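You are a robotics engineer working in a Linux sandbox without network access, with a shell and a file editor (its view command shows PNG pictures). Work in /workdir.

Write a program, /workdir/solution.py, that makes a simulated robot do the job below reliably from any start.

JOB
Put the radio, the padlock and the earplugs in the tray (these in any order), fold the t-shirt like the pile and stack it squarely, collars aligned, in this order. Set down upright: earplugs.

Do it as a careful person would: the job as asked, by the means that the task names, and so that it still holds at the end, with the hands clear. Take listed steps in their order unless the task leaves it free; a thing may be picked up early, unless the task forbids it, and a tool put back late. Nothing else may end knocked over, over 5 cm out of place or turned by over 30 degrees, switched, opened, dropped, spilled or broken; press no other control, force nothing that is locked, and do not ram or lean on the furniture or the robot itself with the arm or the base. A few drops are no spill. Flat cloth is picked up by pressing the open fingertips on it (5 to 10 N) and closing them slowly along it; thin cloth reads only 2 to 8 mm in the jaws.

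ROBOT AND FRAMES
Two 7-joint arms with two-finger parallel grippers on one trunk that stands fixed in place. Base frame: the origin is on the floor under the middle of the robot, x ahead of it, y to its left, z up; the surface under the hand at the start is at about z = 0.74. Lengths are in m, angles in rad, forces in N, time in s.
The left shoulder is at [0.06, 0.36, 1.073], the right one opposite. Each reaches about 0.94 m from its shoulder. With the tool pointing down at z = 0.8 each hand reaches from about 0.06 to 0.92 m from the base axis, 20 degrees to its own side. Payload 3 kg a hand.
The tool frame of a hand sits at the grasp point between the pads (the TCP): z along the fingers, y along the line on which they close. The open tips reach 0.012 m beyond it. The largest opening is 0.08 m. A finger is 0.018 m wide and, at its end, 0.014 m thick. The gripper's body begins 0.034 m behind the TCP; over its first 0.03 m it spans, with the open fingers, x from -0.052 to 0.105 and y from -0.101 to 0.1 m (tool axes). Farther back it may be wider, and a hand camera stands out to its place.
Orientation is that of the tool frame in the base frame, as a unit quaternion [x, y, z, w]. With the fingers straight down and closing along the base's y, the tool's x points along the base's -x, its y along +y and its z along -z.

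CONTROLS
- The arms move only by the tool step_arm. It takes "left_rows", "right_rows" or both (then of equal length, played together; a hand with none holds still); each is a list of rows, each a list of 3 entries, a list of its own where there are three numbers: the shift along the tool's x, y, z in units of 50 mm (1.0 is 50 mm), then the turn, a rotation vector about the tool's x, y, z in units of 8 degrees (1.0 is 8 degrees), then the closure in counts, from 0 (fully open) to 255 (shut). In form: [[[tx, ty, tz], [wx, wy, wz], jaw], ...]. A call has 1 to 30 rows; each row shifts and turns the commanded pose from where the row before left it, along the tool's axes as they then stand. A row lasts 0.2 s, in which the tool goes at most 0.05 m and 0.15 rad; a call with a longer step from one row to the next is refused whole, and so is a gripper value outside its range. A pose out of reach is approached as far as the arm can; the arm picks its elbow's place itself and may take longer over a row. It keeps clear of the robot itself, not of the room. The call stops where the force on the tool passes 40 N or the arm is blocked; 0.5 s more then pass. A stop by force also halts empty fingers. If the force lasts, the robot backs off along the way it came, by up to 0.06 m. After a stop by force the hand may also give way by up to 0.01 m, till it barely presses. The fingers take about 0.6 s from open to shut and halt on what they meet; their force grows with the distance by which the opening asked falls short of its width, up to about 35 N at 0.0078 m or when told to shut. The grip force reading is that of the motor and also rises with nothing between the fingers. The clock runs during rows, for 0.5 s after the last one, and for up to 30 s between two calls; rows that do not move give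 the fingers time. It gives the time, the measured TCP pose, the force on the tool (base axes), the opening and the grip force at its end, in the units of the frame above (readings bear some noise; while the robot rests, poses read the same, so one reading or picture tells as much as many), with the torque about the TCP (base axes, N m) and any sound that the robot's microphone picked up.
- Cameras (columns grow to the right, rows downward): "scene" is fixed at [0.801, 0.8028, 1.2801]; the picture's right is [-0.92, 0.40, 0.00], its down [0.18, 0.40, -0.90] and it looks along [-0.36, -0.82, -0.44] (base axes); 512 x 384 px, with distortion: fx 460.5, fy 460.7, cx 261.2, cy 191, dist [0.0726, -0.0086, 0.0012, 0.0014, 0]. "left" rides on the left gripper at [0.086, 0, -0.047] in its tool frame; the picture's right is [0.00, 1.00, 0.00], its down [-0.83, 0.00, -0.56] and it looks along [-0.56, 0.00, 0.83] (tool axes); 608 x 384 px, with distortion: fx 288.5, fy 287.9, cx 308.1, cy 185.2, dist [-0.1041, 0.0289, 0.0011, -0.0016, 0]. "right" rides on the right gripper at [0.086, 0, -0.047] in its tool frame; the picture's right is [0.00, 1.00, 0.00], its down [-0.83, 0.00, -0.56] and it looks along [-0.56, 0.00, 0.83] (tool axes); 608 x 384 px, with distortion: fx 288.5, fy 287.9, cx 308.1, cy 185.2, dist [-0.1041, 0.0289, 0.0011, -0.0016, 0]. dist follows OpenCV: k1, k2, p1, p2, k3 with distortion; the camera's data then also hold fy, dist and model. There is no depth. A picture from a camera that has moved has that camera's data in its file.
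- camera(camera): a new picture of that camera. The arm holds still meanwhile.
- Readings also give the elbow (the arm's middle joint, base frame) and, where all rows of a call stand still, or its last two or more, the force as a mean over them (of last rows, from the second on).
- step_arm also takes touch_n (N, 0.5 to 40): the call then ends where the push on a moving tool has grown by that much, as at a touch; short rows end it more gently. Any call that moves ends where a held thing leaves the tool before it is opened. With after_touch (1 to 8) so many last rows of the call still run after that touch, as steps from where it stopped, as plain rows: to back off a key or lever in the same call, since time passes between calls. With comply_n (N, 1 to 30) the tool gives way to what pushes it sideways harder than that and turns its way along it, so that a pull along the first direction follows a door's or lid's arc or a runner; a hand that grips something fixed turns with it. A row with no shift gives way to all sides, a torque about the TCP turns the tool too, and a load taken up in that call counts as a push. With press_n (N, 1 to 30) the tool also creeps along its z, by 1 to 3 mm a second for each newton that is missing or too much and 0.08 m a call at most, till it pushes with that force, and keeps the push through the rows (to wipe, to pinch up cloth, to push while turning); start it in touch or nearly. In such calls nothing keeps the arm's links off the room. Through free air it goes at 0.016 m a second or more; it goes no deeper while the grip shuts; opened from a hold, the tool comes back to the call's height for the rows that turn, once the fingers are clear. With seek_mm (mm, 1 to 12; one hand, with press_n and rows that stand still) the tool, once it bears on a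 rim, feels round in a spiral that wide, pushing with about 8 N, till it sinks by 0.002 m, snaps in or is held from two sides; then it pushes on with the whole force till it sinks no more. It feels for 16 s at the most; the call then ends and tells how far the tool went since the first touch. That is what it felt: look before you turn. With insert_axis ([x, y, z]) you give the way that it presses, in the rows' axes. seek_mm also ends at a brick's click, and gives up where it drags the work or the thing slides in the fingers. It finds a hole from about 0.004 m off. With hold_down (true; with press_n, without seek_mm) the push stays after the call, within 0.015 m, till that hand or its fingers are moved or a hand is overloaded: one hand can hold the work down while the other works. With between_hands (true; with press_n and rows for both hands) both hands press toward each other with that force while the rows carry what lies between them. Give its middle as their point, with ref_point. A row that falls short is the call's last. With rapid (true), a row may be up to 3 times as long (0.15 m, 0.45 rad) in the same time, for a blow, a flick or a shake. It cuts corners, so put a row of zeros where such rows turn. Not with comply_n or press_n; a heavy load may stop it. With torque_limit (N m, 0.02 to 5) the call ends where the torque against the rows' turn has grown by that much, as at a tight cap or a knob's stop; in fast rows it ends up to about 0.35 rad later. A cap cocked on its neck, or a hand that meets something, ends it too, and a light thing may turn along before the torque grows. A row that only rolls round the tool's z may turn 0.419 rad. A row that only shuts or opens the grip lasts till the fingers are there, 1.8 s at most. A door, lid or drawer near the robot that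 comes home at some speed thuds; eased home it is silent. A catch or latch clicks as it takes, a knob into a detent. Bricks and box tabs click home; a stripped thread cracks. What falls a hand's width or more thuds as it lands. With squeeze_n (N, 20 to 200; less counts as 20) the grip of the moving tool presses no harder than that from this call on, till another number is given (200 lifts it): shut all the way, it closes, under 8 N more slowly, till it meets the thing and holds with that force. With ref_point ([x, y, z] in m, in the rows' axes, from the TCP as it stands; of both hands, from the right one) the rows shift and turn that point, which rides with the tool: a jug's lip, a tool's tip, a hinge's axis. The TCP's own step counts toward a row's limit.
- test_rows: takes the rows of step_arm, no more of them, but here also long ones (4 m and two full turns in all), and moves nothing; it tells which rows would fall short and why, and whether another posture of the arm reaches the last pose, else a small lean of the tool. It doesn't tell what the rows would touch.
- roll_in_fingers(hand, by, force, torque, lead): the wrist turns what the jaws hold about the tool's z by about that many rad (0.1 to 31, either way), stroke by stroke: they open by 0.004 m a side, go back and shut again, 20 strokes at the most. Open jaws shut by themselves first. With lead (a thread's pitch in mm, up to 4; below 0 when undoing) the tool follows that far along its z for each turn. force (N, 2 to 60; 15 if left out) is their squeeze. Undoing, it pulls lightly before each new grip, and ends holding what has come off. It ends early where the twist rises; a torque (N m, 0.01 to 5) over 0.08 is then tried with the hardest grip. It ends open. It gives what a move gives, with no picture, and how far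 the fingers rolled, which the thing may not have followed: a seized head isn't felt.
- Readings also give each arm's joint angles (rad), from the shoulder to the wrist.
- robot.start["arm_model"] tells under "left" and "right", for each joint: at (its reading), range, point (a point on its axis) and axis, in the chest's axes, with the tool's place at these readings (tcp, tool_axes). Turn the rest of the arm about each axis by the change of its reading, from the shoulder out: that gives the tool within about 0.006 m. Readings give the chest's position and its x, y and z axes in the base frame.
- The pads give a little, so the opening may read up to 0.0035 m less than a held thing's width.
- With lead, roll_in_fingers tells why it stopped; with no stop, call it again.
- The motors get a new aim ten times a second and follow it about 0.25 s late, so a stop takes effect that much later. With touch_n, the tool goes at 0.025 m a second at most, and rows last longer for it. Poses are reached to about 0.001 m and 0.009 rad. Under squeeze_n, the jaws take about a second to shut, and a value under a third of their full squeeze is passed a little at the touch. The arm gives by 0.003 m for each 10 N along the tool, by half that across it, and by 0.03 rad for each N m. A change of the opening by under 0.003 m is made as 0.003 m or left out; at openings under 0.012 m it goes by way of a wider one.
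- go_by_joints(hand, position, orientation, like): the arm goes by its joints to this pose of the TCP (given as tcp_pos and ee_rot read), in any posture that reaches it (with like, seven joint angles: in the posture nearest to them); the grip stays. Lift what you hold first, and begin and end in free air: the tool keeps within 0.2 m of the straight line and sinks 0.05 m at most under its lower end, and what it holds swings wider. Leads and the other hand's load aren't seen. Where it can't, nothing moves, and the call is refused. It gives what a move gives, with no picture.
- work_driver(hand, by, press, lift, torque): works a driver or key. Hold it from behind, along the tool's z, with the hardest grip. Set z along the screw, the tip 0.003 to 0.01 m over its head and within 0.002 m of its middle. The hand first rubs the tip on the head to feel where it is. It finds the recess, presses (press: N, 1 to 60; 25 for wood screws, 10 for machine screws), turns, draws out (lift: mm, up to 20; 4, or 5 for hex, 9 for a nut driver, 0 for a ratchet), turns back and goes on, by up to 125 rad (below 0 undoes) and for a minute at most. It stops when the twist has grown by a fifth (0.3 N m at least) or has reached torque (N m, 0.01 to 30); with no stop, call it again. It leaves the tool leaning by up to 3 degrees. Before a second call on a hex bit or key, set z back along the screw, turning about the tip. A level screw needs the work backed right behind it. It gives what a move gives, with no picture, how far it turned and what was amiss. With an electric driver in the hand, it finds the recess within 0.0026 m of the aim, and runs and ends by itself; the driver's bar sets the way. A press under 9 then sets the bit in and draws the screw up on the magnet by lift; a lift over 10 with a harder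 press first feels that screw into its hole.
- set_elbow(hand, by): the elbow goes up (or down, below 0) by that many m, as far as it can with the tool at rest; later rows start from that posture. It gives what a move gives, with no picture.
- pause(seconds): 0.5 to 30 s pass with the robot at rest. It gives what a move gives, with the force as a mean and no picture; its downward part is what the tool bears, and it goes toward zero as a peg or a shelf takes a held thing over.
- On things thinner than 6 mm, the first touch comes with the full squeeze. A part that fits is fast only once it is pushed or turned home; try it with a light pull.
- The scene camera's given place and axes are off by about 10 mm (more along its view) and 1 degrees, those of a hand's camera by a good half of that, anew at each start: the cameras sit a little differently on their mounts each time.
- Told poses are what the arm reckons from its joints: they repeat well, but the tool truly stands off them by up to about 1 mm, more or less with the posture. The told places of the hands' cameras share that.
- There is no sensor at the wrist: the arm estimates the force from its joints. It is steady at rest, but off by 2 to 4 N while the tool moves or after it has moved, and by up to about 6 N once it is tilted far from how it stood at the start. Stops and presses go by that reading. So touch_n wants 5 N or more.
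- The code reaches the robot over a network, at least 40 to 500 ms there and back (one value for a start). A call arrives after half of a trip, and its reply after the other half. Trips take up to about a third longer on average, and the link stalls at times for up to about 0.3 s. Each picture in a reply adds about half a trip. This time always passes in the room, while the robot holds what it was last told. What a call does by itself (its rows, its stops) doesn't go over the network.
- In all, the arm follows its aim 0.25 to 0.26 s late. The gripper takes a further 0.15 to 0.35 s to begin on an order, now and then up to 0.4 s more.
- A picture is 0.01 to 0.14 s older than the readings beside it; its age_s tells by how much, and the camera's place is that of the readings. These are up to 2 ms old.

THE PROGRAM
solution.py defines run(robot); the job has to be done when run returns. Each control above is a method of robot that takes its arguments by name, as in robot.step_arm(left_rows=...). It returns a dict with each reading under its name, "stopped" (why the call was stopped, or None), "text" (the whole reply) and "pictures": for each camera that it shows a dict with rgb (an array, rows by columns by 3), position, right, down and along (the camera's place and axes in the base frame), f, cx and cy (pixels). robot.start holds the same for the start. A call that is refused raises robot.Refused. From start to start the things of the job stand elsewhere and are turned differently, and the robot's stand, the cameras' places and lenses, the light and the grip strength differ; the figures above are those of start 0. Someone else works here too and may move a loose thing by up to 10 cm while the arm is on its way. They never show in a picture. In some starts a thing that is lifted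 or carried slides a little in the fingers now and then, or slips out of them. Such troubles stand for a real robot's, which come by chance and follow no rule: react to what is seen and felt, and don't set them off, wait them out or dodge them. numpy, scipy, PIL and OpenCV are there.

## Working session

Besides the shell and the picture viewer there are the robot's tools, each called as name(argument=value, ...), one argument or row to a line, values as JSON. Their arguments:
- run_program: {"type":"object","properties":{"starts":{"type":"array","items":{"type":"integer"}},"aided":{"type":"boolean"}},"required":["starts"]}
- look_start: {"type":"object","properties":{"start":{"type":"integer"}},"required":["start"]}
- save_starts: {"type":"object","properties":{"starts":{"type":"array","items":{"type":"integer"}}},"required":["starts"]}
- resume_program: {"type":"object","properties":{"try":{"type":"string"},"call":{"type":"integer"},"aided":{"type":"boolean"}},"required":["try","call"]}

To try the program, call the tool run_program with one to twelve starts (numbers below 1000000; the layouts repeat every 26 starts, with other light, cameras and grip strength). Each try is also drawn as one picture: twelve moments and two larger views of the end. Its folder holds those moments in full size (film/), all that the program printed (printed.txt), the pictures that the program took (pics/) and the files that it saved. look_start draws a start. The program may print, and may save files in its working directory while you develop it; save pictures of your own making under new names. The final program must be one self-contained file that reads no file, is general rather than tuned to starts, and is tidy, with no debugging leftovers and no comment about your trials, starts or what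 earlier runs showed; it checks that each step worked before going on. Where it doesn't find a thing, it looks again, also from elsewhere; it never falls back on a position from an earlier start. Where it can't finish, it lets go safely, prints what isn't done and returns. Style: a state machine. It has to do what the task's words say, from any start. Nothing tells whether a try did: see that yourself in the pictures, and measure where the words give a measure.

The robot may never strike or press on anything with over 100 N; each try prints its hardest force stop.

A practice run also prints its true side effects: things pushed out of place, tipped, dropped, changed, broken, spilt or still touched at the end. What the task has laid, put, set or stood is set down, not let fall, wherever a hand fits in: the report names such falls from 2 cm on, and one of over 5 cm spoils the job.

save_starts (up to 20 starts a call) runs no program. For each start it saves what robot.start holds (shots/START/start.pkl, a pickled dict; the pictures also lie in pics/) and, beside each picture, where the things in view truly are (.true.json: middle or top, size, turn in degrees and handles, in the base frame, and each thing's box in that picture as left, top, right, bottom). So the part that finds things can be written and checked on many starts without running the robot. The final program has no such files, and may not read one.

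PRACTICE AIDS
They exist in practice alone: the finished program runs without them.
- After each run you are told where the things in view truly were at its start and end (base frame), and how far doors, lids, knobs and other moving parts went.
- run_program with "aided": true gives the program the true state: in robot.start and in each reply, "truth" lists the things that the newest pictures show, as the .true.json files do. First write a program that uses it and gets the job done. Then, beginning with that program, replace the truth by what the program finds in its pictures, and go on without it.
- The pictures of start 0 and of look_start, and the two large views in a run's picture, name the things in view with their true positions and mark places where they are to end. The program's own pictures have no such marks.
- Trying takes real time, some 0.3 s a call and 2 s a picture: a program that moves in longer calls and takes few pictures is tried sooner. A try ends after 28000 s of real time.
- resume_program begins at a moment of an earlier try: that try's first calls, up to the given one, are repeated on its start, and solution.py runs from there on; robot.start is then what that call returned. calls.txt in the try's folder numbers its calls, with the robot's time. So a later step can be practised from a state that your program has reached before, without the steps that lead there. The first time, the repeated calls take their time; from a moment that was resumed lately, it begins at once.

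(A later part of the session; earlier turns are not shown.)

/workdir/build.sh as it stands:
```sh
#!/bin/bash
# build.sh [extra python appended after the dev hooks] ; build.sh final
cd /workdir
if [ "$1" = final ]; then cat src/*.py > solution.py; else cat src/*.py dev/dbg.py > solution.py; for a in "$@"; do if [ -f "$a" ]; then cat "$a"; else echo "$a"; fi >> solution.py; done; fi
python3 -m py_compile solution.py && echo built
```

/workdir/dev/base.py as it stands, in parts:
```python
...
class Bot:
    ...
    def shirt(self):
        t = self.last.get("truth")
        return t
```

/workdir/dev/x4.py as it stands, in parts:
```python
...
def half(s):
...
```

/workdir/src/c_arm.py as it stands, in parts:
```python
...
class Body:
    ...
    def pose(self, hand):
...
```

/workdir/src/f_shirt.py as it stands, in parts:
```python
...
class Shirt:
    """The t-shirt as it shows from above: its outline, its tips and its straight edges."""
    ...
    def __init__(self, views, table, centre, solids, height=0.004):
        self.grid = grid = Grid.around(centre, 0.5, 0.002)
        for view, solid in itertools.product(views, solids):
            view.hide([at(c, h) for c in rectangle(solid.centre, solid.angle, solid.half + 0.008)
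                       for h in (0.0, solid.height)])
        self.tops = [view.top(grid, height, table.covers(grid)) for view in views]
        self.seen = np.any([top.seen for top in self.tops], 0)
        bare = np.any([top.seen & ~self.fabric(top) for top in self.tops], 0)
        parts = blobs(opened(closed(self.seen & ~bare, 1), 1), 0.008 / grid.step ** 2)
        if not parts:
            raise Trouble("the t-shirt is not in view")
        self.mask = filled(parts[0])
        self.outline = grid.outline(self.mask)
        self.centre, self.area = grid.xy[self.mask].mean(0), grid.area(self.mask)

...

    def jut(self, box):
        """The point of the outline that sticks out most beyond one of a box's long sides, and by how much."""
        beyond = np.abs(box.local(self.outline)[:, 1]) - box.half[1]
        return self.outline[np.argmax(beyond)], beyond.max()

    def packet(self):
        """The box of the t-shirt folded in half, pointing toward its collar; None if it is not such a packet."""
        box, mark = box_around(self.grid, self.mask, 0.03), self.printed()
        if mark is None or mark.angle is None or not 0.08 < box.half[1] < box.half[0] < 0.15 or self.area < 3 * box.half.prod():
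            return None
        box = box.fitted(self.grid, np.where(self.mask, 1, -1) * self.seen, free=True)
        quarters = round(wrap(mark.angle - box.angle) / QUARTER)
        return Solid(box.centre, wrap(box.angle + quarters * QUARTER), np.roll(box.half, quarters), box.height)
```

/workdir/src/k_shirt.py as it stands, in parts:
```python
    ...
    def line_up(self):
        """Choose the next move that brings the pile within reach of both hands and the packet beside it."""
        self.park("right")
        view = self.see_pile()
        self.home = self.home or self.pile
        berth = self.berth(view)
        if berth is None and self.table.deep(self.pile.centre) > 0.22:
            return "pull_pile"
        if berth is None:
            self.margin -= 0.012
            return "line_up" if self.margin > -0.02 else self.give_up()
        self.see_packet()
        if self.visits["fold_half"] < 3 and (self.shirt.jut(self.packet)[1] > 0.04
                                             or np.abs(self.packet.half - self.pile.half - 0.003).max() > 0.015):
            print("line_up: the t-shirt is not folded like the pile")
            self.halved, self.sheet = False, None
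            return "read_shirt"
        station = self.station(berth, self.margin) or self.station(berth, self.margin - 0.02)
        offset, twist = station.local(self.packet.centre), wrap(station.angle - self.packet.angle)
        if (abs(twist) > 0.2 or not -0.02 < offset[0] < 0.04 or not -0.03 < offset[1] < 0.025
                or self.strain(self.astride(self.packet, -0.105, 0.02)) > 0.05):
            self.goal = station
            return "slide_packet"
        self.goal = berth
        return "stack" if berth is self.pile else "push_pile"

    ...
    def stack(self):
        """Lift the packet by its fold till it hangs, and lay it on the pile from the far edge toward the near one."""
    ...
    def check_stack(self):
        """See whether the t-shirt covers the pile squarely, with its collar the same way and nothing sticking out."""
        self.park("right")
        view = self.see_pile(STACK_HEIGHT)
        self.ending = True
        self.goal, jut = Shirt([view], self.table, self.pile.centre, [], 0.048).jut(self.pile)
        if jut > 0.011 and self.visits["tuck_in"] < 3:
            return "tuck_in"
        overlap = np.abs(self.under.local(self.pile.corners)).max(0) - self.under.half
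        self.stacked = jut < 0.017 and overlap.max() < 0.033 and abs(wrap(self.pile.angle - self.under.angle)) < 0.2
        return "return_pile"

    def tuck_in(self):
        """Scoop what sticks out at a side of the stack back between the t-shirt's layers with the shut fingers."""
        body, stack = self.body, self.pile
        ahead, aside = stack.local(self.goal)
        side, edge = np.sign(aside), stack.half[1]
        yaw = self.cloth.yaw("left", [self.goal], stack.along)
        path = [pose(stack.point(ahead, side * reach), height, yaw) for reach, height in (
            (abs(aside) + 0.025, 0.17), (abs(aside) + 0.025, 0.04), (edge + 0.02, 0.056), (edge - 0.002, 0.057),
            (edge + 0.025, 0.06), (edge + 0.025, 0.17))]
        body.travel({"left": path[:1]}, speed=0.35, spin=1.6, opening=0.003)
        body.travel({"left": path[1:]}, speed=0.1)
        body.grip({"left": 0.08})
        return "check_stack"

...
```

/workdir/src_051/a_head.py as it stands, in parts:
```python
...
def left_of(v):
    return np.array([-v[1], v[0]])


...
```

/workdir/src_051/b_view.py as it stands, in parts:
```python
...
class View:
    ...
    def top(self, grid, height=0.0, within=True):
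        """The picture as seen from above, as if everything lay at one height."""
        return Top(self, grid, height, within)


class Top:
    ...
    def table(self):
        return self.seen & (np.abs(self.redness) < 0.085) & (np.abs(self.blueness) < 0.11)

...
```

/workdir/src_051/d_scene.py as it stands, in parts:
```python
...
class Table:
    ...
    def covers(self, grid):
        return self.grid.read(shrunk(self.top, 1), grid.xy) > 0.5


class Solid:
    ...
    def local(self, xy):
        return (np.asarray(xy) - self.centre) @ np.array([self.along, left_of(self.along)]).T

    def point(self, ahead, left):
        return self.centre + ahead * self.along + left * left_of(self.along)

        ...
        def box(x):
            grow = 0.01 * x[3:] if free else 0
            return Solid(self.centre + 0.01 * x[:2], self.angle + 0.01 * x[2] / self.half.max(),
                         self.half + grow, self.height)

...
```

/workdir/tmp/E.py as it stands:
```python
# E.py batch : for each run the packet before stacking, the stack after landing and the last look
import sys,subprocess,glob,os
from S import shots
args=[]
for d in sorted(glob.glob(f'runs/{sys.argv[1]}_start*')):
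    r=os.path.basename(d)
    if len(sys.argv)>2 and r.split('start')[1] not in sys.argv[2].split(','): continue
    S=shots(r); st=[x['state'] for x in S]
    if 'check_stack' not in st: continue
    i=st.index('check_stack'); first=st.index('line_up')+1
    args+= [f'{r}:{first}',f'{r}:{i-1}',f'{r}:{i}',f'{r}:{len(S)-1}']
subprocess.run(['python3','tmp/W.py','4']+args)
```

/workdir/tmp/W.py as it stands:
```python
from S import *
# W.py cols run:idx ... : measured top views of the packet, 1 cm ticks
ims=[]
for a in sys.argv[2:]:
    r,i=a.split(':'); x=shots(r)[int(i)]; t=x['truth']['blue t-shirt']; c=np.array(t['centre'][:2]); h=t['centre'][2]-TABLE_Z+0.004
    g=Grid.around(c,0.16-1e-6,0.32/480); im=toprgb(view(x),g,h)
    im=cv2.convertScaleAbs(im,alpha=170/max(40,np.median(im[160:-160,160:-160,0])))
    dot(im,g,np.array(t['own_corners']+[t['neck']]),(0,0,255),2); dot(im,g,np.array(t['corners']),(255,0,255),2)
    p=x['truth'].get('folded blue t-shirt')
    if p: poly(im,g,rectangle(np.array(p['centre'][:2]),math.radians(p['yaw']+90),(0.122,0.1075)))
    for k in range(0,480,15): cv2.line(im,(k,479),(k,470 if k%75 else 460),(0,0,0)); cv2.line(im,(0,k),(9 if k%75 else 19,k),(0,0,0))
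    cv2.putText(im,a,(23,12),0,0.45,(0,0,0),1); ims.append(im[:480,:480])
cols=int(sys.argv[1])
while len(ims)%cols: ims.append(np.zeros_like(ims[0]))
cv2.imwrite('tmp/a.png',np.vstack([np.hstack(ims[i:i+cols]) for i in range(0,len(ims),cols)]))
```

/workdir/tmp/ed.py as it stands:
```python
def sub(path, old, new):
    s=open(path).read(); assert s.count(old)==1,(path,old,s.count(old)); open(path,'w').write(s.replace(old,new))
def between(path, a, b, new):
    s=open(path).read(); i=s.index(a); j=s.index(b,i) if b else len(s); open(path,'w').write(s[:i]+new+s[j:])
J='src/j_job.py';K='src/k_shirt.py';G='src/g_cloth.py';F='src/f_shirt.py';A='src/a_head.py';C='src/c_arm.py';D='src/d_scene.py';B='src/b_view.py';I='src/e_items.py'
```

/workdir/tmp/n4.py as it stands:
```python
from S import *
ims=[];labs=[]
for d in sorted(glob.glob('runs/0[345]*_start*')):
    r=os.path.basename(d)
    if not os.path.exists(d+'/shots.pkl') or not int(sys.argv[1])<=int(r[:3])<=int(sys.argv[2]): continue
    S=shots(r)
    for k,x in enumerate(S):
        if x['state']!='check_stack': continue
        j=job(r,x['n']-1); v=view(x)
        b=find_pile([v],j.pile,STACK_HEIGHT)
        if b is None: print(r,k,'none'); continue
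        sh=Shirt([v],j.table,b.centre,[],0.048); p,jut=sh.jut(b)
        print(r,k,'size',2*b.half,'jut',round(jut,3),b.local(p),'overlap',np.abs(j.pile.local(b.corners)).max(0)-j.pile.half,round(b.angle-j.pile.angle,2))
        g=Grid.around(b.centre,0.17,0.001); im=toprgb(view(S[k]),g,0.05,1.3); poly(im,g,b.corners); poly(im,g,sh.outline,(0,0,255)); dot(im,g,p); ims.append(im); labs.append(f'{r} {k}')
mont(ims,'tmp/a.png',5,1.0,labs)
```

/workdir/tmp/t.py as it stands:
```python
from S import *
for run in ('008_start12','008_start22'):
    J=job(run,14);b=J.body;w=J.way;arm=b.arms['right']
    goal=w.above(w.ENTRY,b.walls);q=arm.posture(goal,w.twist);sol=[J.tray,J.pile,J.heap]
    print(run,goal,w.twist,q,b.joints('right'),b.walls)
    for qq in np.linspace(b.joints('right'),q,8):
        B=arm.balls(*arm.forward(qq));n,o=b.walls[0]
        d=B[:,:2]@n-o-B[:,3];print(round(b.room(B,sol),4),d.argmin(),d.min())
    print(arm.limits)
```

View /workdir/tmp/a.png

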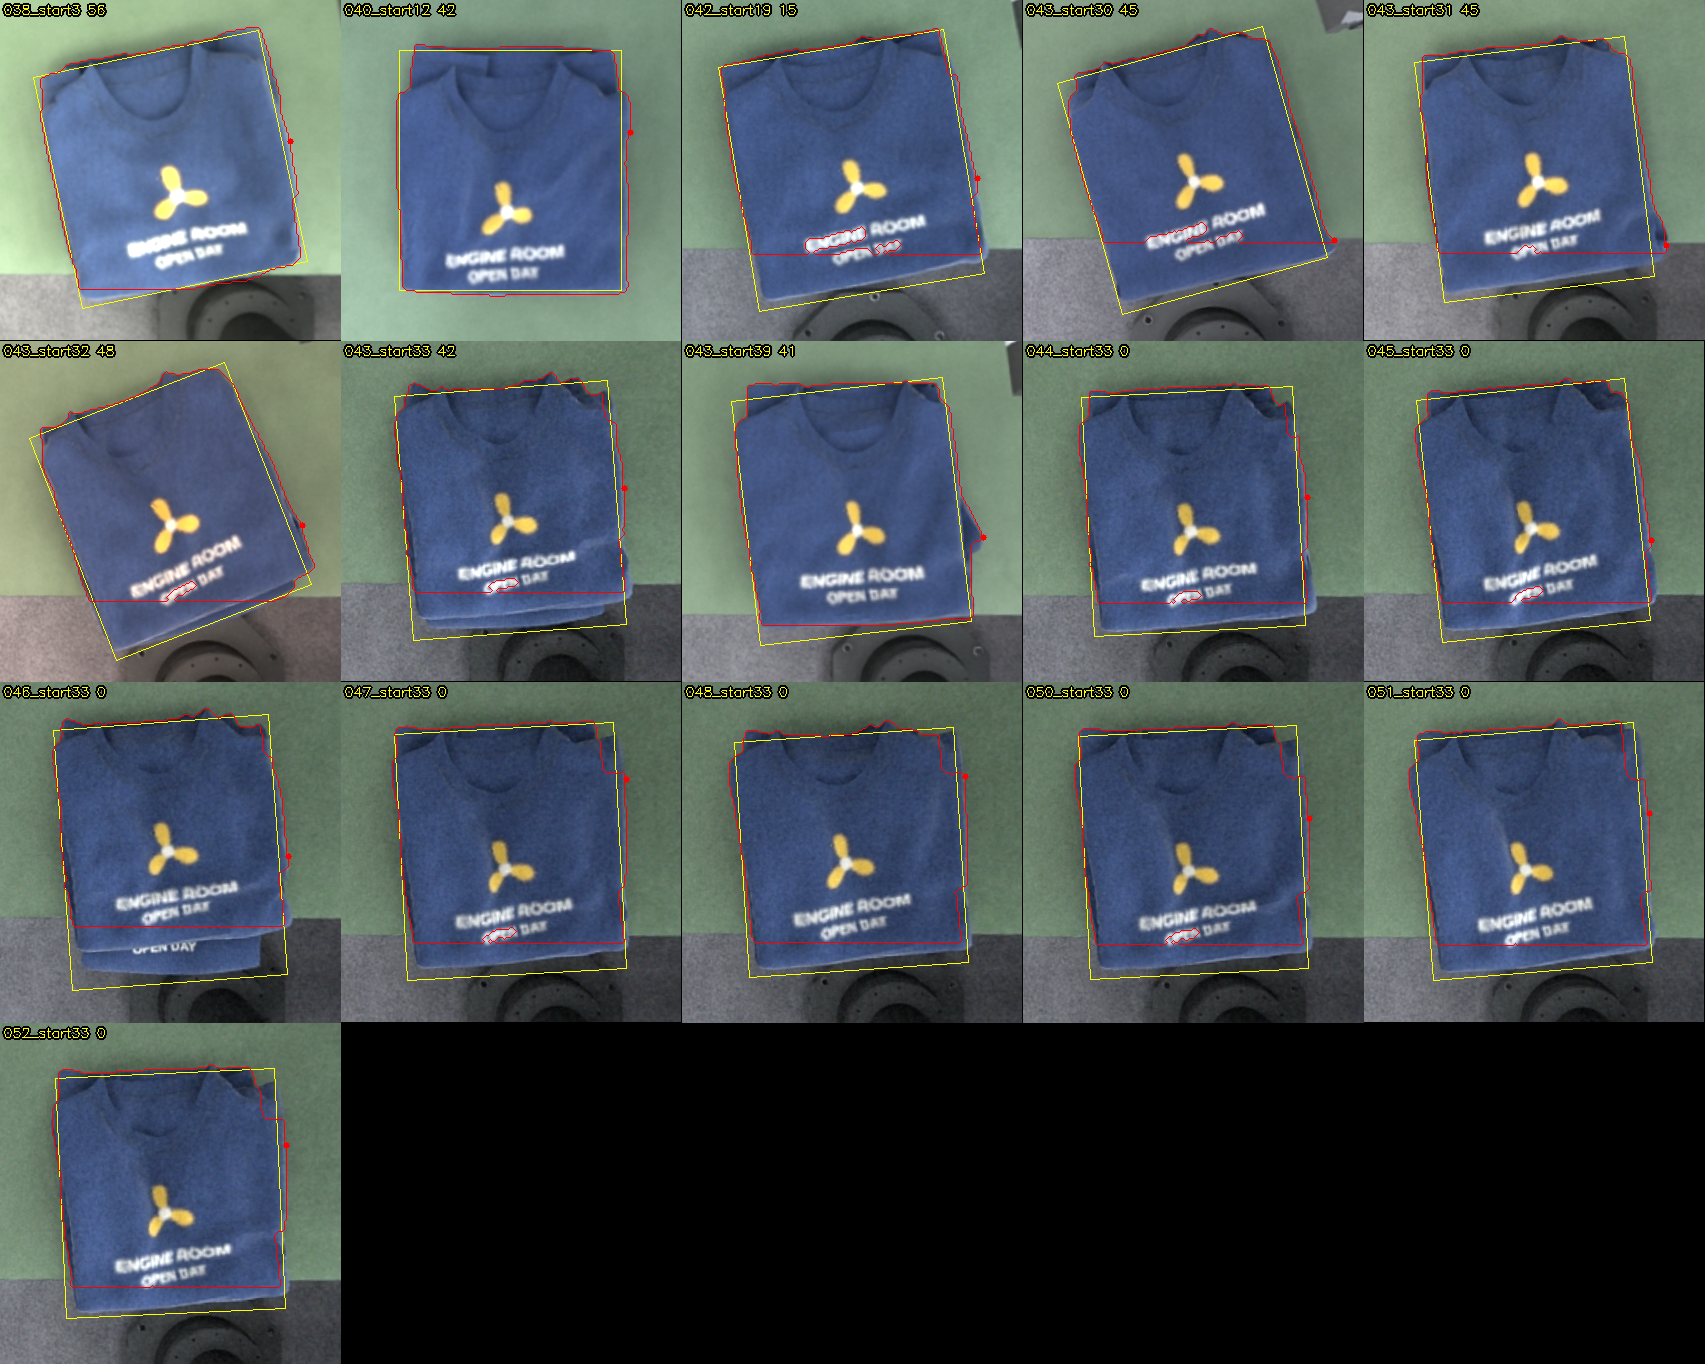

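```bash
cd /workdir && export PYTHONPATH=$PYTHONPATH:tmp && python3 - <<'E'
from ed import *
between(F,"    def jut(self","    def packet(self):",'''    def jut(self, box):
        """By how much the cloth sticks out beyond the run of its sides at the most, where along the box, and how far left."""
        stations, juts = np.linspace(-1, 1, 48) * box.half[0], []
        for side in (1, -1):
            reach = self.reach(box.centre, side * left_of(box.along), -side * stations)
            juts.append((reach.max() - np.median(reach[5:-5]), stations[np.argmax(reach)], side * reach.max()))
        return max(juts)

''')
sub(F,"view.top(grid, height, table.covers(grid)) for view in views]","view.top(grid, height, table is None or table.covers(grid)) for view in views]")
sub(K,"self.shirt.jut(self.packet)[1] > 0.04","self.shirt.jut(self.packet)[0] > 0.04")
sub(K,'''        self.goal, jut = Shirt([view], self.table, self.pile.centre, [], 0.048).jut(self.pile)
''','''        self.shirt = Shirt([view], None, self.pile.centre, [], 0.05)
        jut = self.shirt.jut(self.pile)[0]
''')
sub(K,'''        body, stack = self.body, self.pile
        ahead, aside = stack.local(self.goal)
        side, edge = np.sign(aside), stack.half[1]
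        yaw = self.cloth.yaw("left", [self.goal], stack.along)
        path = [pose(stack.point(ahead, side * reach), height, yaw) for reach, height in (
            (abs(aside) + 0.025, 0.17), (abs(aside) + 0.025, 0.04), (edge + 0.02, 0.056), (edge - 0.002, 0.057),
            (edge + 0.025, 0.06), (edge + 0.025, 0.17))]
''','''        body, stack = self.body, self.pile
        jut, ahead, aside = self.shirt.jut(stack)
        yaw = self.cloth.yaw("left", [stack.point(ahead, aside)], stack.along)
        path = [pose(stack.point(ahead, aside + np.sign(aside) * (out - jut)), height, yaw) for out, height in (
            (jut + 0.025, 0.17), (jut + 0.025, 0.04), (0.022, 0.056), (0.0, 0.057), (0.025, 0.06), (0.025, 0.17))]
''')
E
sed -i 's/sh=Shirt(\[v\],j.table,b.centre,\[\],0.048); p,jut=sh.jut(b)/sh=Shirt([v],None,b.centre,[],0.05); jut,a_,l_=sh.jut(b); p=b.point(a_,l_)/' tmp/n4.py; python3 tmp/n4.py 38 52
```

```text
038_start3 56 size [0.236 0.231] jut 0.002 [-0.008 -0.122] overlap [0.022 0.023] 0.06
040_start12 42 size [0.239 0.222] jut 0.003 [ 0.043 -0.12 ] overlap [0.019 0.019] 0.02
042_start19 15 size [0.248 0.228] jut 0.004 [-0.04  -0.122] overlap [0.018 0.019] 0.0
043_start30 45 size [0.24  0.212] jut 0.008 [-0.11  -0.119] overlap [0.013 0.012] -0.0
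043_start31 45 size [0.242 0.212] jut 0.01 [-0.085 -0.121] overlap [0.017 0.011] 0.01
043_start32 48 size [0.238 0.21 ] jut 0.005 [-0.058 -0.117] overlap [0.02  0.012] 0.01
043_start33 42 size [0.244 0.213] jut 0.004 [ 0.023 -0.115] overlap [0.031 0.013] -0.04
043_start39 41 size [0.246 0.212] jut 0.016 [-0.039 -0.127] overlap [0.022 0.008] 0.01
044_start33 0 size [0.239 0.212] jut 0.005 [0.064 0.111] overlap [0.019 0.014] -0.06
045_start33 0 size [0.243 0.21 ] jut 0.005 [0.07 0.11] overlap [0.016 0.011] -0.01
046_start33 0 size [0.26  0.216] jut 0.007 [-0.014 -0.116] overlap [0.047 0.016] -0.05
047_start33 0 size [0.246 0.22 ] jut 0.005 [0.071 0.115] overlap [0.024 0.02 ] -0.06
048_start33 0 size [0.235 0.219] jut 0.009 [0.078 0.118] overlap [0.02  0.018] -0.05
050_start33 0 size [0.244 0.218] jut 0.006 [0.07  0.115] overlap [0.022 0.019] -0.07
051_start33 0 size [0.242 0.22 ] jut 0.01 [0.075 0.119] overlap [0.016 0.015] -0.04
052_start33 0 size [0.24  0.219] jut 0.006 [0.064 0.116] overlap [0.019 0.022] -0.07
```

```bash
cd /workdir && export PYTHONPATH=$PYTHONPATH:tmp && python3 - <<'E'
from ed import *
sub(K,"self.stacked = jut < 0.017","self.stacked = jut < 0.015")
E
./build.sh dev/t.py && sed -i 's/if jut > 0.011 and self.visits\["tuck_in"\] < 3:/if jut > (0.011 if self.visits["tuck_in"] else 0.006) and self.visits["tuck_in"] < 3:/' solution.py && grep -n 'if jut >' solution.py; python3 -m pyflakes solution.py 2>/dev/null | head
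```

```text
built
2028:        if jut > (0.011 if self.visits["tuck_in"] else 0.006) and self.visits["tuck_in"] < 3:
```

run_program(
  starts=[52,53,54,55,60,61],
  aided=true,
)

```text
start 52: the program ran to its end; ended at 413 s after 220 calls; force stops 1, the hardest at 40 N; side effects: shirt pile was pushed out of place; picture: runs/053_start52/film.png
truly, at the start (base frame, m): radio middle [0.536, -0.379, 0.755], turned -14.0 degrees; shirt tray top [0.74, -0.4, 0.744], turned -90.0 degrees; padlock middle [0.516, -0.151, 0.75], turned 160.0 degrees; earplugs middle [0.525, 0.301, 0.762], turned 152.0 degrees; blue t-shirt middle [0.75, 0.031, 0.77], its own corners (two of the hem, then the upper outer ends) [[0.67, 0.021, 0.742], [0.75, 0.001, 0.744], [0.771, -0.053, 0.741], [0.665, 0.093, 0.741]], the middle of its top edge [0.851, 0.046, 0.749], 18% lying open; tray middle [0.74, -0.4, 0.76], turned -90.0 degrees
truly, at the end (base frame, m): radio middle [0.779, -0.41, 0.759], turned 0.0 degrees; shirt tray top [0.74, -0.4, 0.744], turned -90.0 degrees; padlock middle [0.694, -0.441, 0.754], turned 180.0 degrees; earplugs middle [0.695, -0.34, 0.766], turned 16.0 degrees; blue t-shirt middle [0.788, 0.318, 0.793], its own corners (two of the hem, then the upper outer ends) [[0.932, 0.335, 0.772], [0.876, 0.231, 0.797], [0.801, 0.245, 0.798], [0.78, 0.378, 0.792]], the middle of its top edge [0.899, 0.281, 0.787], 30% lying open; folded blue t-shirt middle [0.784, 0.317, 0.771], turned -104.0 degrees; folded blue t-shirt middle [0.786, 0.308, 0.75], turned -107.0 degrees
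truly, parts that move: brown mailer right front ear turns from 90 (shut) to 0 (open) degrees: -0 at the start, -0 to -0 on the way, -0 at the end; brown mailer right inner wall turns from 90 (shut) to 0 (open) degrees: -0 at the start, -0 to -0 on the way, -0 at the end; brown mailer right wall top turns from 90 (shut) to 0 (open) degrees: -0 at the start, -0 to -0 on the way, -0 at the end
Done.

start 53: the program ran to its end; ended at 399 s after 236 calls; force stops 1, the hardest at 40 N; side effects: none; picture: runs/053_start53/film.png
truly, at the start (base frame, m): radio middle [0.486, -0.376, 0.755], turned -168.0 degrees; shirt tray top [0.69, -0.45, 0.744], turned -90.0 degrees; padlock middle [0.588, -0.174, 0.75], turned -59.0 degrees; earplugs middle [0.466, 0.152, 0.762], turned -84.0 degrees; blue t-shirt middle [0.709, -0.026, 0.77], its own corners (two of the hem, then the upper outer ends) [[0.642, 0.02, 0.742], [0.688, -0.049, 0.744], [0.668, -0.102, 0.741], [0.687, 0.077, 0.741]], the middle of its top edge [0.793, -0.083, 0.749], 17% lying open; folded blue t-shirt middle [0.652, 0.3, 0.771], turned -98.0 degrees; folded blue t-shirt middle [0.661, 0.295, 0.75], turned -101.0 degrees; tray middle [0.69, -0.45, 0.76], turned -90.0 degrees
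truly, at the end (base frame, m): radio middle [0.73, -0.46, 0.759], turned -180.0 degrees; shirt tray top [0.69, -0.45, 0.744], turned -90.0 degrees; padlock middle [0.644, -0.485, 0.754], turned -90.0 degrees; earplugs middle [0.646, -0.436, 0.766], turned -39.0 degrees; blue t-shirt middle [0.637, 0.303, 0.793], its own corners (two of the hem, then the upper outer ends) [[0.767, 0.335, 0.794], [0.727, 0.244, 0.798], [0.666, 0.259, 0.793], [0.626, 0.382, 0.791]], the middle of its top edge [0.754, 0.278, 0.789], 29% lying open; folded blue t-shirt middle [0.644, 0.293, 0.771], turned -98.0 degrees; folded blue t-shirt middle [0.646, 0.283, 0.75], turned -101.0 degrees; tray middle [0.69, -0.45, 0.76], turned -90.0 degrees
pick_item: the fingers met something beside the radio
Done.

start 54: the program ran to its end; ended at 424 s after 201 calls; force stops 0; side effects: none; picture: runs/053_start54/film.png
truly, at the start (base frame, m): radio middle [0.503, -0.216, 0.755], turned -70.0 degrees; shirt tray top [0.69, -0.4, 0.744], turned -90.0 degrees; padlock middle [0.439, -0.355, 0.75], turned -92.0 degrees; earplugs middle [0.474, 0.27, 0.762], turned -19.0 degrees; blue t-shirt middle [0.631, 0.039, 0.77], its own corners (two of the hem, then the upper outer ends) [[0.553, 0.058, 0.742], [0.62, 0.01, 0.744], [0.62, -0.047, 0.741], [0.575, 0.127, 0.741]], the middle of its top edge [0.731, 0.015, 0.749], 18% lying open; tray middle [0.69, -0.4, 0.76], turned -90.0 degrees
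truly, at the end (base frame, m): radio middle [0.708, -0.43, 0.759], turned -90.0 degrees; shirt tray top [0.69, -0.4, 0.744], turned -90.0 degrees; padlock middle [0.735, -0.357, 0.754], turned -179.0 degrees; earplugs middle [0.655, -0.343, 0.766], turned -154.0 degrees; blue t-shirt middle [0.688, 0.451, 0.793], its own corners (two of the hem, then the upper outer ends) [[0.828, 0.48, 0.782], [0.788, 0.377, 0.791], [0.707, 0.405, 0.798], [0.695, 0.477, 0.793]], the middle of its top edge [0.796, 0.421, 0.788], 29% lying open; folded blue t-shirt middle [0.688, 0.443, 0.771], turned -103.0 degrees; folded blue t-shirt middle [0.688, 0.433, 0.75], turned -106.0 degrees; licence key case middle [0.62, 0.657, 0.748], turned 3.0 degrees; tray middle [0.69, -0.4, 0.76], turned -90.0 degrees
truly, parts that move: brown mailer right inner wall turns from 90 (shut) to 0 (open) degrees: -0 at the start, -0 to -0 on the way, -0 at the end; brown mailer right front ear turns from 90 (shut) to 0 (open) degrees: -0 at the start, -0 to -0 on the way, -0 at the end; brown mailer right wall top turns from 90 (shut) to 0 (open) degrees: -0 at the start, -0 to -0 on the way, -0 at the end; brown mailer right outer wall turns from 90 (shut) to 0 (open) degrees: -0 at the start, -0 to -0 on the way, -0 at the end; brown mailer right back ear turns from 90 (shut) to 0 (open) degrees: 0 at the start, 0 to 0 on the way, 0 at the end; brown mailer right lid wing turns from 90 (shut) to 0 (open) degrees: 0 at the start, 0 to 0 on the way, 0 at the end; brown mailer front wall turns from 90 (shut) to 0 (open) degrees: 0 at the start, 0 to 0 on the way, 0 at the end
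Done.

start 55: the program ran to its end; ended at 408 s after 227 calls; force stops 0; side effects: none; picture: runs/053_start55/film.png
truly, at the start (base frame, m): radio middle [0.468, -0.342, 0.755], turned 10.0 degrees; shirt tray top [0.64, -0.4, 0.744], turned -90.0 degrees; padlock middle [0.548, -0.109, 0.75], turned 139.0 degrees; earplugs middle [0.391, 0.427, 0.762], turned 59.0 degrees; blue t-shirt middle [0.594, 0.023, 0.77], its own corners (two of the hem, then the upper outer ends) [[0.515, 0.009, 0.742], [0.596, -0.008, 0.744], [0.62, -0.06, 0.741], [0.506, 0.08, 0.741]], the middle of its top edge [0.694, 0.043, 0.749], 17% lying open; tray middle [0.64, -0.4, 0.76], turned -90.0 degrees; folded blue t-shirt middle [0.623, 0.425, 0.771], turned -78.0 degrees; folded blue t-shirt middle [0.633, 0.437, 0.75], turned -80.0 degrees
truly, at the end (base frame, m): radio middle [0.676, -0.406, 0.759], turned 0.0 degrees; shirt tray top [0.64, -0.4, 0.744], turned -90.0 degrees; padlock middle [0.593, -0.434, 0.754], turned 91.0 degrees; earplugs middle [0.595, -0.381, 0.766], turned -76.0 degrees; blue t-shirt middle [0.608, 0.423, 0.792], its own corners (two of the hem, then the upper outer ends) [[0.745, 0.479, 0.78], [0.716, 0.35, 0.793], [0.641, 0.38, 0.786], [0.6, 0.449, 0.797]], the middle of its top edge [0.723, 0.41, 0.789], 30% lying open; folded blue t-shirt middle [0.605, 0.413, 0.771], turned -92.0 degrees; folded blue t-shirt middle [0.607, 0.408, 0.75], turned -94.0 degrees; tray middle [0.64, -0.4, 0.76], turned -90.0 degrees; licence key case middle [0.57, 0.657, 0.748], turned 3.0 degrees
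truly, parts that move: brown mailer right inner wall turns from 90 (shut) to 0 (open) degrees: -0 at the start, -0 to -0 on the way, -0 at the end; brown mailer right wall top turns from 90 (shut) to 0 (open) degrees: -0 at the start, -0 to -0 on the way, -0 at the end; brown mailer right outer wall turns from 90 (shut) to 0 (open) degrees: -0 at the start, -0 to -0 on the way, -0 at the end; brown mailer right front ear turns from 90 (shut) to 0 (open) degrees: -0 at the start, -0 to -0 on the way, -0 at the end
place_item: the padlock did not arrive
Done.

start 60: the program ran to its end; ended at 468 s after 221 calls; force stops 0; side effects: none; picture: runs/053_start60/film.png
truly, at the start (base frame, m): radio middle [0.657, -0.236, 0.755], turned -119.0 degrees; shirt tray top [0.74, -0.45, 0.744], turned -90.0 degrees; padlock middle [0.571, -0.345, 0.75], turned 58.0 degrees; earplugs middle [0.588, 0.127, 0.762], turned 14.0 degrees; blue t-shirt middle [0.723, -0.021, 0.77], its own corners (two of the hem, then the upper outer ends) [[0.645, -0.004, 0.742], [0.714, -0.049, 0.744], [0.716, -0.107, 0.741], [0.664, 0.066, 0.741]], the middle of its top edge [0.823, -0.04, 0.749], 18% lying open; tray middle [0.74, -0.45, 0.76], turned -90.0 degrees; folded blue t-shirt middle [0.752, 0.402, 0.771], turned -90.0 degrees; folded blue t-shirt middle [0.76, 0.405, 0.75], turned -92.0 degrees
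truly, at the end (base frame, m): radio middle [0.778, -0.458, 0.759], turned 180.0 degrees; shirt tray top [0.74, -0.45, 0.744], turned -90.0 degrees; padlock middle [0.686, -0.485, 0.754], turned 91.0 degrees; earplugs middle [0.692, -0.428, 0.766], turned -121.0 degrees; blue t-shirt middle [0.743, 0.409, 0.792], its own corners (two of the hem, then the upper outer ends) [[0.875, 0.467, 0.786], [0.862, 0.376, 0.791], [0.781, 0.404, 0.786], [0.751, 0.434, 0.792]], the middle of its top edge [0.849, 0.41, 0.787], 30% lying open; folded blue t-shirt middle [0.75, 0.401, 0.771], turned -85.0 degrees; folded blue t-shirt middle [0.757, 0.398, 0.75], turned -88.0 degrees; licence key case middle [0.67, 0.607, 0.748], turned 3.0 degrees
truly, parts that move: brown mailer right inner wall turns from 90 (shut) to 0 (open) degrees: -0 at the start, -0 to -0 on the way, -0 at the end; brown mailer right wall top turns from 90 (shut) to 0 (open) degrees: -0 at the start, -0 to -0 on the way, -0 at the end; brown mailer right outer wall turns from 90 (shut) to 0 (open) degrees: -0 at the start, -0 to -0 on the way, -0 at the end; brown mailer right front ear turns from 90 (shut) to 0 (open) degrees: -0 at the start, -0 to -0 on the way, -0 at the end; brown mailer right back ear turns from 90 (shut) to 0 (open) degrees: 0 at the start, 0 to 0 on the way, 0 at the end; brown mailer right lid wing turns from 90 (shut) to 0 (open) degrees: 0 at the start, 0 to 0 on the way, 0 at the end
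pick_item: the padlock is not in the grip
Done.

start 61: the program ran to its end; ended at 362 s after 203 calls; force stops 0; side effects: none; picture: runs/053_start61/film.png
truly, at the start (base frame, m): radio middle [0.457, -0.486, 0.755], turned -180.0 degrees; shirt tray top [0.69, -0.65, 0.744], turned -90.0 degrees; padlock middle [0.575, -0.361, 0.75], turned 135.0 degrees; earplugs middle [0.562, -0.021, 0.762], turned 49.0 degrees; blue t-shirt middle [0.667, -0.166, 0.77], its own corners (two of the hem, then the upper outer ends) [[0.601, -0.119, 0.742], [0.646, -0.188, 0.744], [0.625, -0.241, 0.741], [0.647, -0.063, 0.741]], the middle of its top edge [0.75, -0.224, 0.749], 18% lying open
truly, at the end (base frame, m): radio middle [0.731, -0.654, 0.759], turned -180.0 degrees; padlock middle [0.645, -0.691, 0.754], turned -180.0 degrees; earplugs middle [0.646, -0.59, 0.766], turned 49.0 degrees; blue t-shirt middle [0.688, 0.222, 0.794], its own corners (two of the hem, then the upper outer ends) [[0.822, 0.245, 0.79], [0.793, 0.146, 0.792], [0.712, 0.186, 0.787], [0.684, 0.307, 0.795]], the middle of its top edge [0.798, 0.207, 0.788], 29% lying open; folded blue t-shirt middle [0.689, 0.215, 0.771], turned -98.0 degrees; folded blue t-shirt middle [0.692, 0.209, 0.75], turned -100.0 degrees; licence key case middle [0.62, 0.407, 0.748], turned 3.0 degrees; bus coupler middle [0.505, 0.407, 0.748], turned -2.0 degrees
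truly, parts that move: brown mailer right inner wall turns from 90 (shut) to 0 (open) degrees: -0 at the start, -0 to -0 on the way, -0 at the end; brown mailer right front ear turns from 90 (shut) to 0 (open) degrees: -0 at the start, -0 to -0 on the way, -0 at the end; brown mailer right wall top turns from 90 (shut) to 0 (open) degrees: -0 at the start, -0 to -0 on the way, -0 at the end; brown mailer right outer wall turns from 90 (shut) to 0 (open) degrees: -0 at the start, -0 to -0 on the way, -0 at the end; brown mailer right back ear turns from 90 (shut) to 0 (open) degrees: 0 at the start, 0 to 0 on the way, 0 at the end
Done.
```

```bash
cd /workdir && export PYTHONPATH=$PYTHONPATH:tmp && for s in 52 53 54 55 60 61; do echo "== $s"; grep -E "^STATE|TROUBLE" runs/053_start$s/log.txt | sed -e 's/STATE //' -e 's/ after #/#/' -e 's/ cpu.*//' | tr '\n' ' '; echo; grep -E "passed its limit" runs/053_start$s/log.txt | cut -c1-200; tail -30 runs/053_start$s/log.txt | grep -o "\[[0-9.]*|[0-9]*\]" | tail -1; done; python3 tmp/E.py 053 52,53,54
```

```text
== 52
survey#0 choose_item#14 pick_item#14 place_item#20 check_item#26 choose_item#27 pick_item#27 place_item#34 check_item#40 choose_item#41 pick_item#41 place_item#49 check_item#55 choose_item#56 read_shirt#56 tow_tip#62 take_second#69 open_out#74 read_shirt#77 shake_out#81 read_shirt#88 fold_side#92 read_shirt#97 fold_side#101 read_shirt#106 fold_side#110 read_shirt#115 fold_side#119 read_shirt#124 shift_shirt#128 read_shirt#134 fold_half#137 line_up#149 pull_pile#152 line_up#158 slide_packet#162 line_up#169 push_pile#175 line_up#180 stack#184 check_stack#193 return_pile#196 return_pile#204 return_pile#212 return_pile#220 
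  #201 [383.1|2157] step n=16  l:[0.612 0.233 0.759] g79.9 F[-1. -1.  1.] stopped in row 16 (left hand): the force on the tool passed its limit 
[413.0|2275]
== 53
survey#0 choose_item#14 pick_item#14 TROUBLE pick_item the fingers met something beside the radio line 1527 check_item#20 choose_item#24 pick_item#24 choose_item#27 pick_item#27 choose_item#31 pick_item#31 place_item#38 check_item#44 choose_item#45 pick_item#45 place_item#52 check_item#58 choose_item#59 pick_item#59 place_item#66 check_item#72 choose_item#73 read_shirt#73 tow_tip#79 take_second#86 open_out#91 read_shirt#94 shake_out#98 read_shirt#105 fold_side#109 read_shirt#114 fold_side#118 read_shirt#123 fold_side#127 read_shirt#132 fold_side#136 read_shirt#141 shift_shirt#145 read_shirt#151 fold_half#154 line_up#166 slide_packet#171 line_up#177 push_pile#182 line_up#187 slide_packet#191 line_up#197 stack#203 check_stack#212 tuck_in#215 check_stack#218 return_pile#220 return_pile#228 return_pile#236 
  #225 [383.6|2186] step n=6  l:[0.51  0.205 0.759] g80.0 F[ 4. -2.  1.] stopped in row 5 (left hand): the force on the tool passed its limit a
[399.1|2253]
== 54
survey#0 choose_item#14 pick_item#14 place_item#20 check_item#26 choose_item#27 pick_item#27 place_item#34 check_item#40 choose_item#41 pick_item#41 place_item#49 check_item#55 choose_item#56 read_shirt#56 tow_tip#61 take_second#68 open_out#73 read_shirt#76 shake_out#80 read_shirt#87 fold_side#91 read_shirt#96 fold_side#100 read_shirt#105 fold_side#109 read_shirt#114 fold_side#118 read_shirt#123 shift_shirt#127 read_shirt#133 fold_half#136 line_up#148 slide_packet#153 line_up#159 push_pile#164 line_up#169 stack#173 check_stack#182 return_pile#185 return_pile#193 return_pile#201 
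[423.2|2326]
== 55
survey#0 choose_item#14 pick_item#14 place_item#20 check_item#26 choose_item#27 pick_item#27 place_item#34 TROUBLE place_item the padlock did not arrive line 1548 check_item#38 choose_item#39 pick_item#39 place_item#46 check_item#52 choose_item#53 pick_item#53 place_item#59 check_item#64 choose_item#65 pick_item#65 place_item#74 check_item#80 choose_item#81 read_shirt#81 tow_tip#87 take_second#94 open_out#99 read_shirt#102 shake_out#106 read_shirt#113 fold_side#117 read_shirt#122 fold_side#126 read_shirt#131 fold_side#135 read_shirt#140 fold_side#144 read_shirt#149 shift_shirt#153 read_shirt#159 fold_half#162 line_up#174 slide_packet#179 line_up#185 push_pile#190 line_up#195 stack#199 check_stack#208 return_pile#211 return_pile#219 return_pile#227 
[407.7|2286]
== 60
survey#0 choose_item#14 pick_item#14 place_item#20 check_item#26 choose_item#27 pick_item#27 TROUBLE pick_item the padlock is not in the grip line 1530 check_item#35 choose_item#36 pick_item#36 place_item#43 check_item#49 choose_item#50 pick_item#50 place_item#57 check_item#63 choose_item#64 read_shirt#64 tow_tip#70 take_second#77 open_out#82 read_shirt#85 shake_out#89 read_shirt#96 fold_side#100 read_shirt#105 fold_side#109 read_shirt#114 fold_side#118 read_shirt#123 shift_shirt#127 read_shirt#133 fold_half#136 line_up#148 slide_packet#153 line_up#160 push_pile#166 line_up#171 slide_packet#175 line_up#181 stack#187 check_stack#197 tuck_in#200 check_stack#203 return_pile#205 return_pile#213 return_pile#221 
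[466.9|2435]
== 61
survey#0 choose_item#14 pick_item#14 place_item#20 check_item#26 choose_item#27 pick_item#27 place_item#34 check_item#40 choose_item#41 pick_item#41 place_item#48 check_item#54 choose_item#55 read_shirt#55 tow_tip#61 take_second#68 open_out#73 read_shirt#76 shake_out#80 read_shirt#87 fold_side#91 read_shirt#96 fold_side#100 read_shirt#105 fold_side#109 read_shirt#114 fold_side#118 read_shirt#131 shift_shirt#135 read_shirt#141 fold_half#144 line_up#156 slide_packet#161 line_up#168 push_pile#174 line_up#179 stack#183 check_stack#192 return_pile#195 return_pile#203 
[361.6|2085]
```

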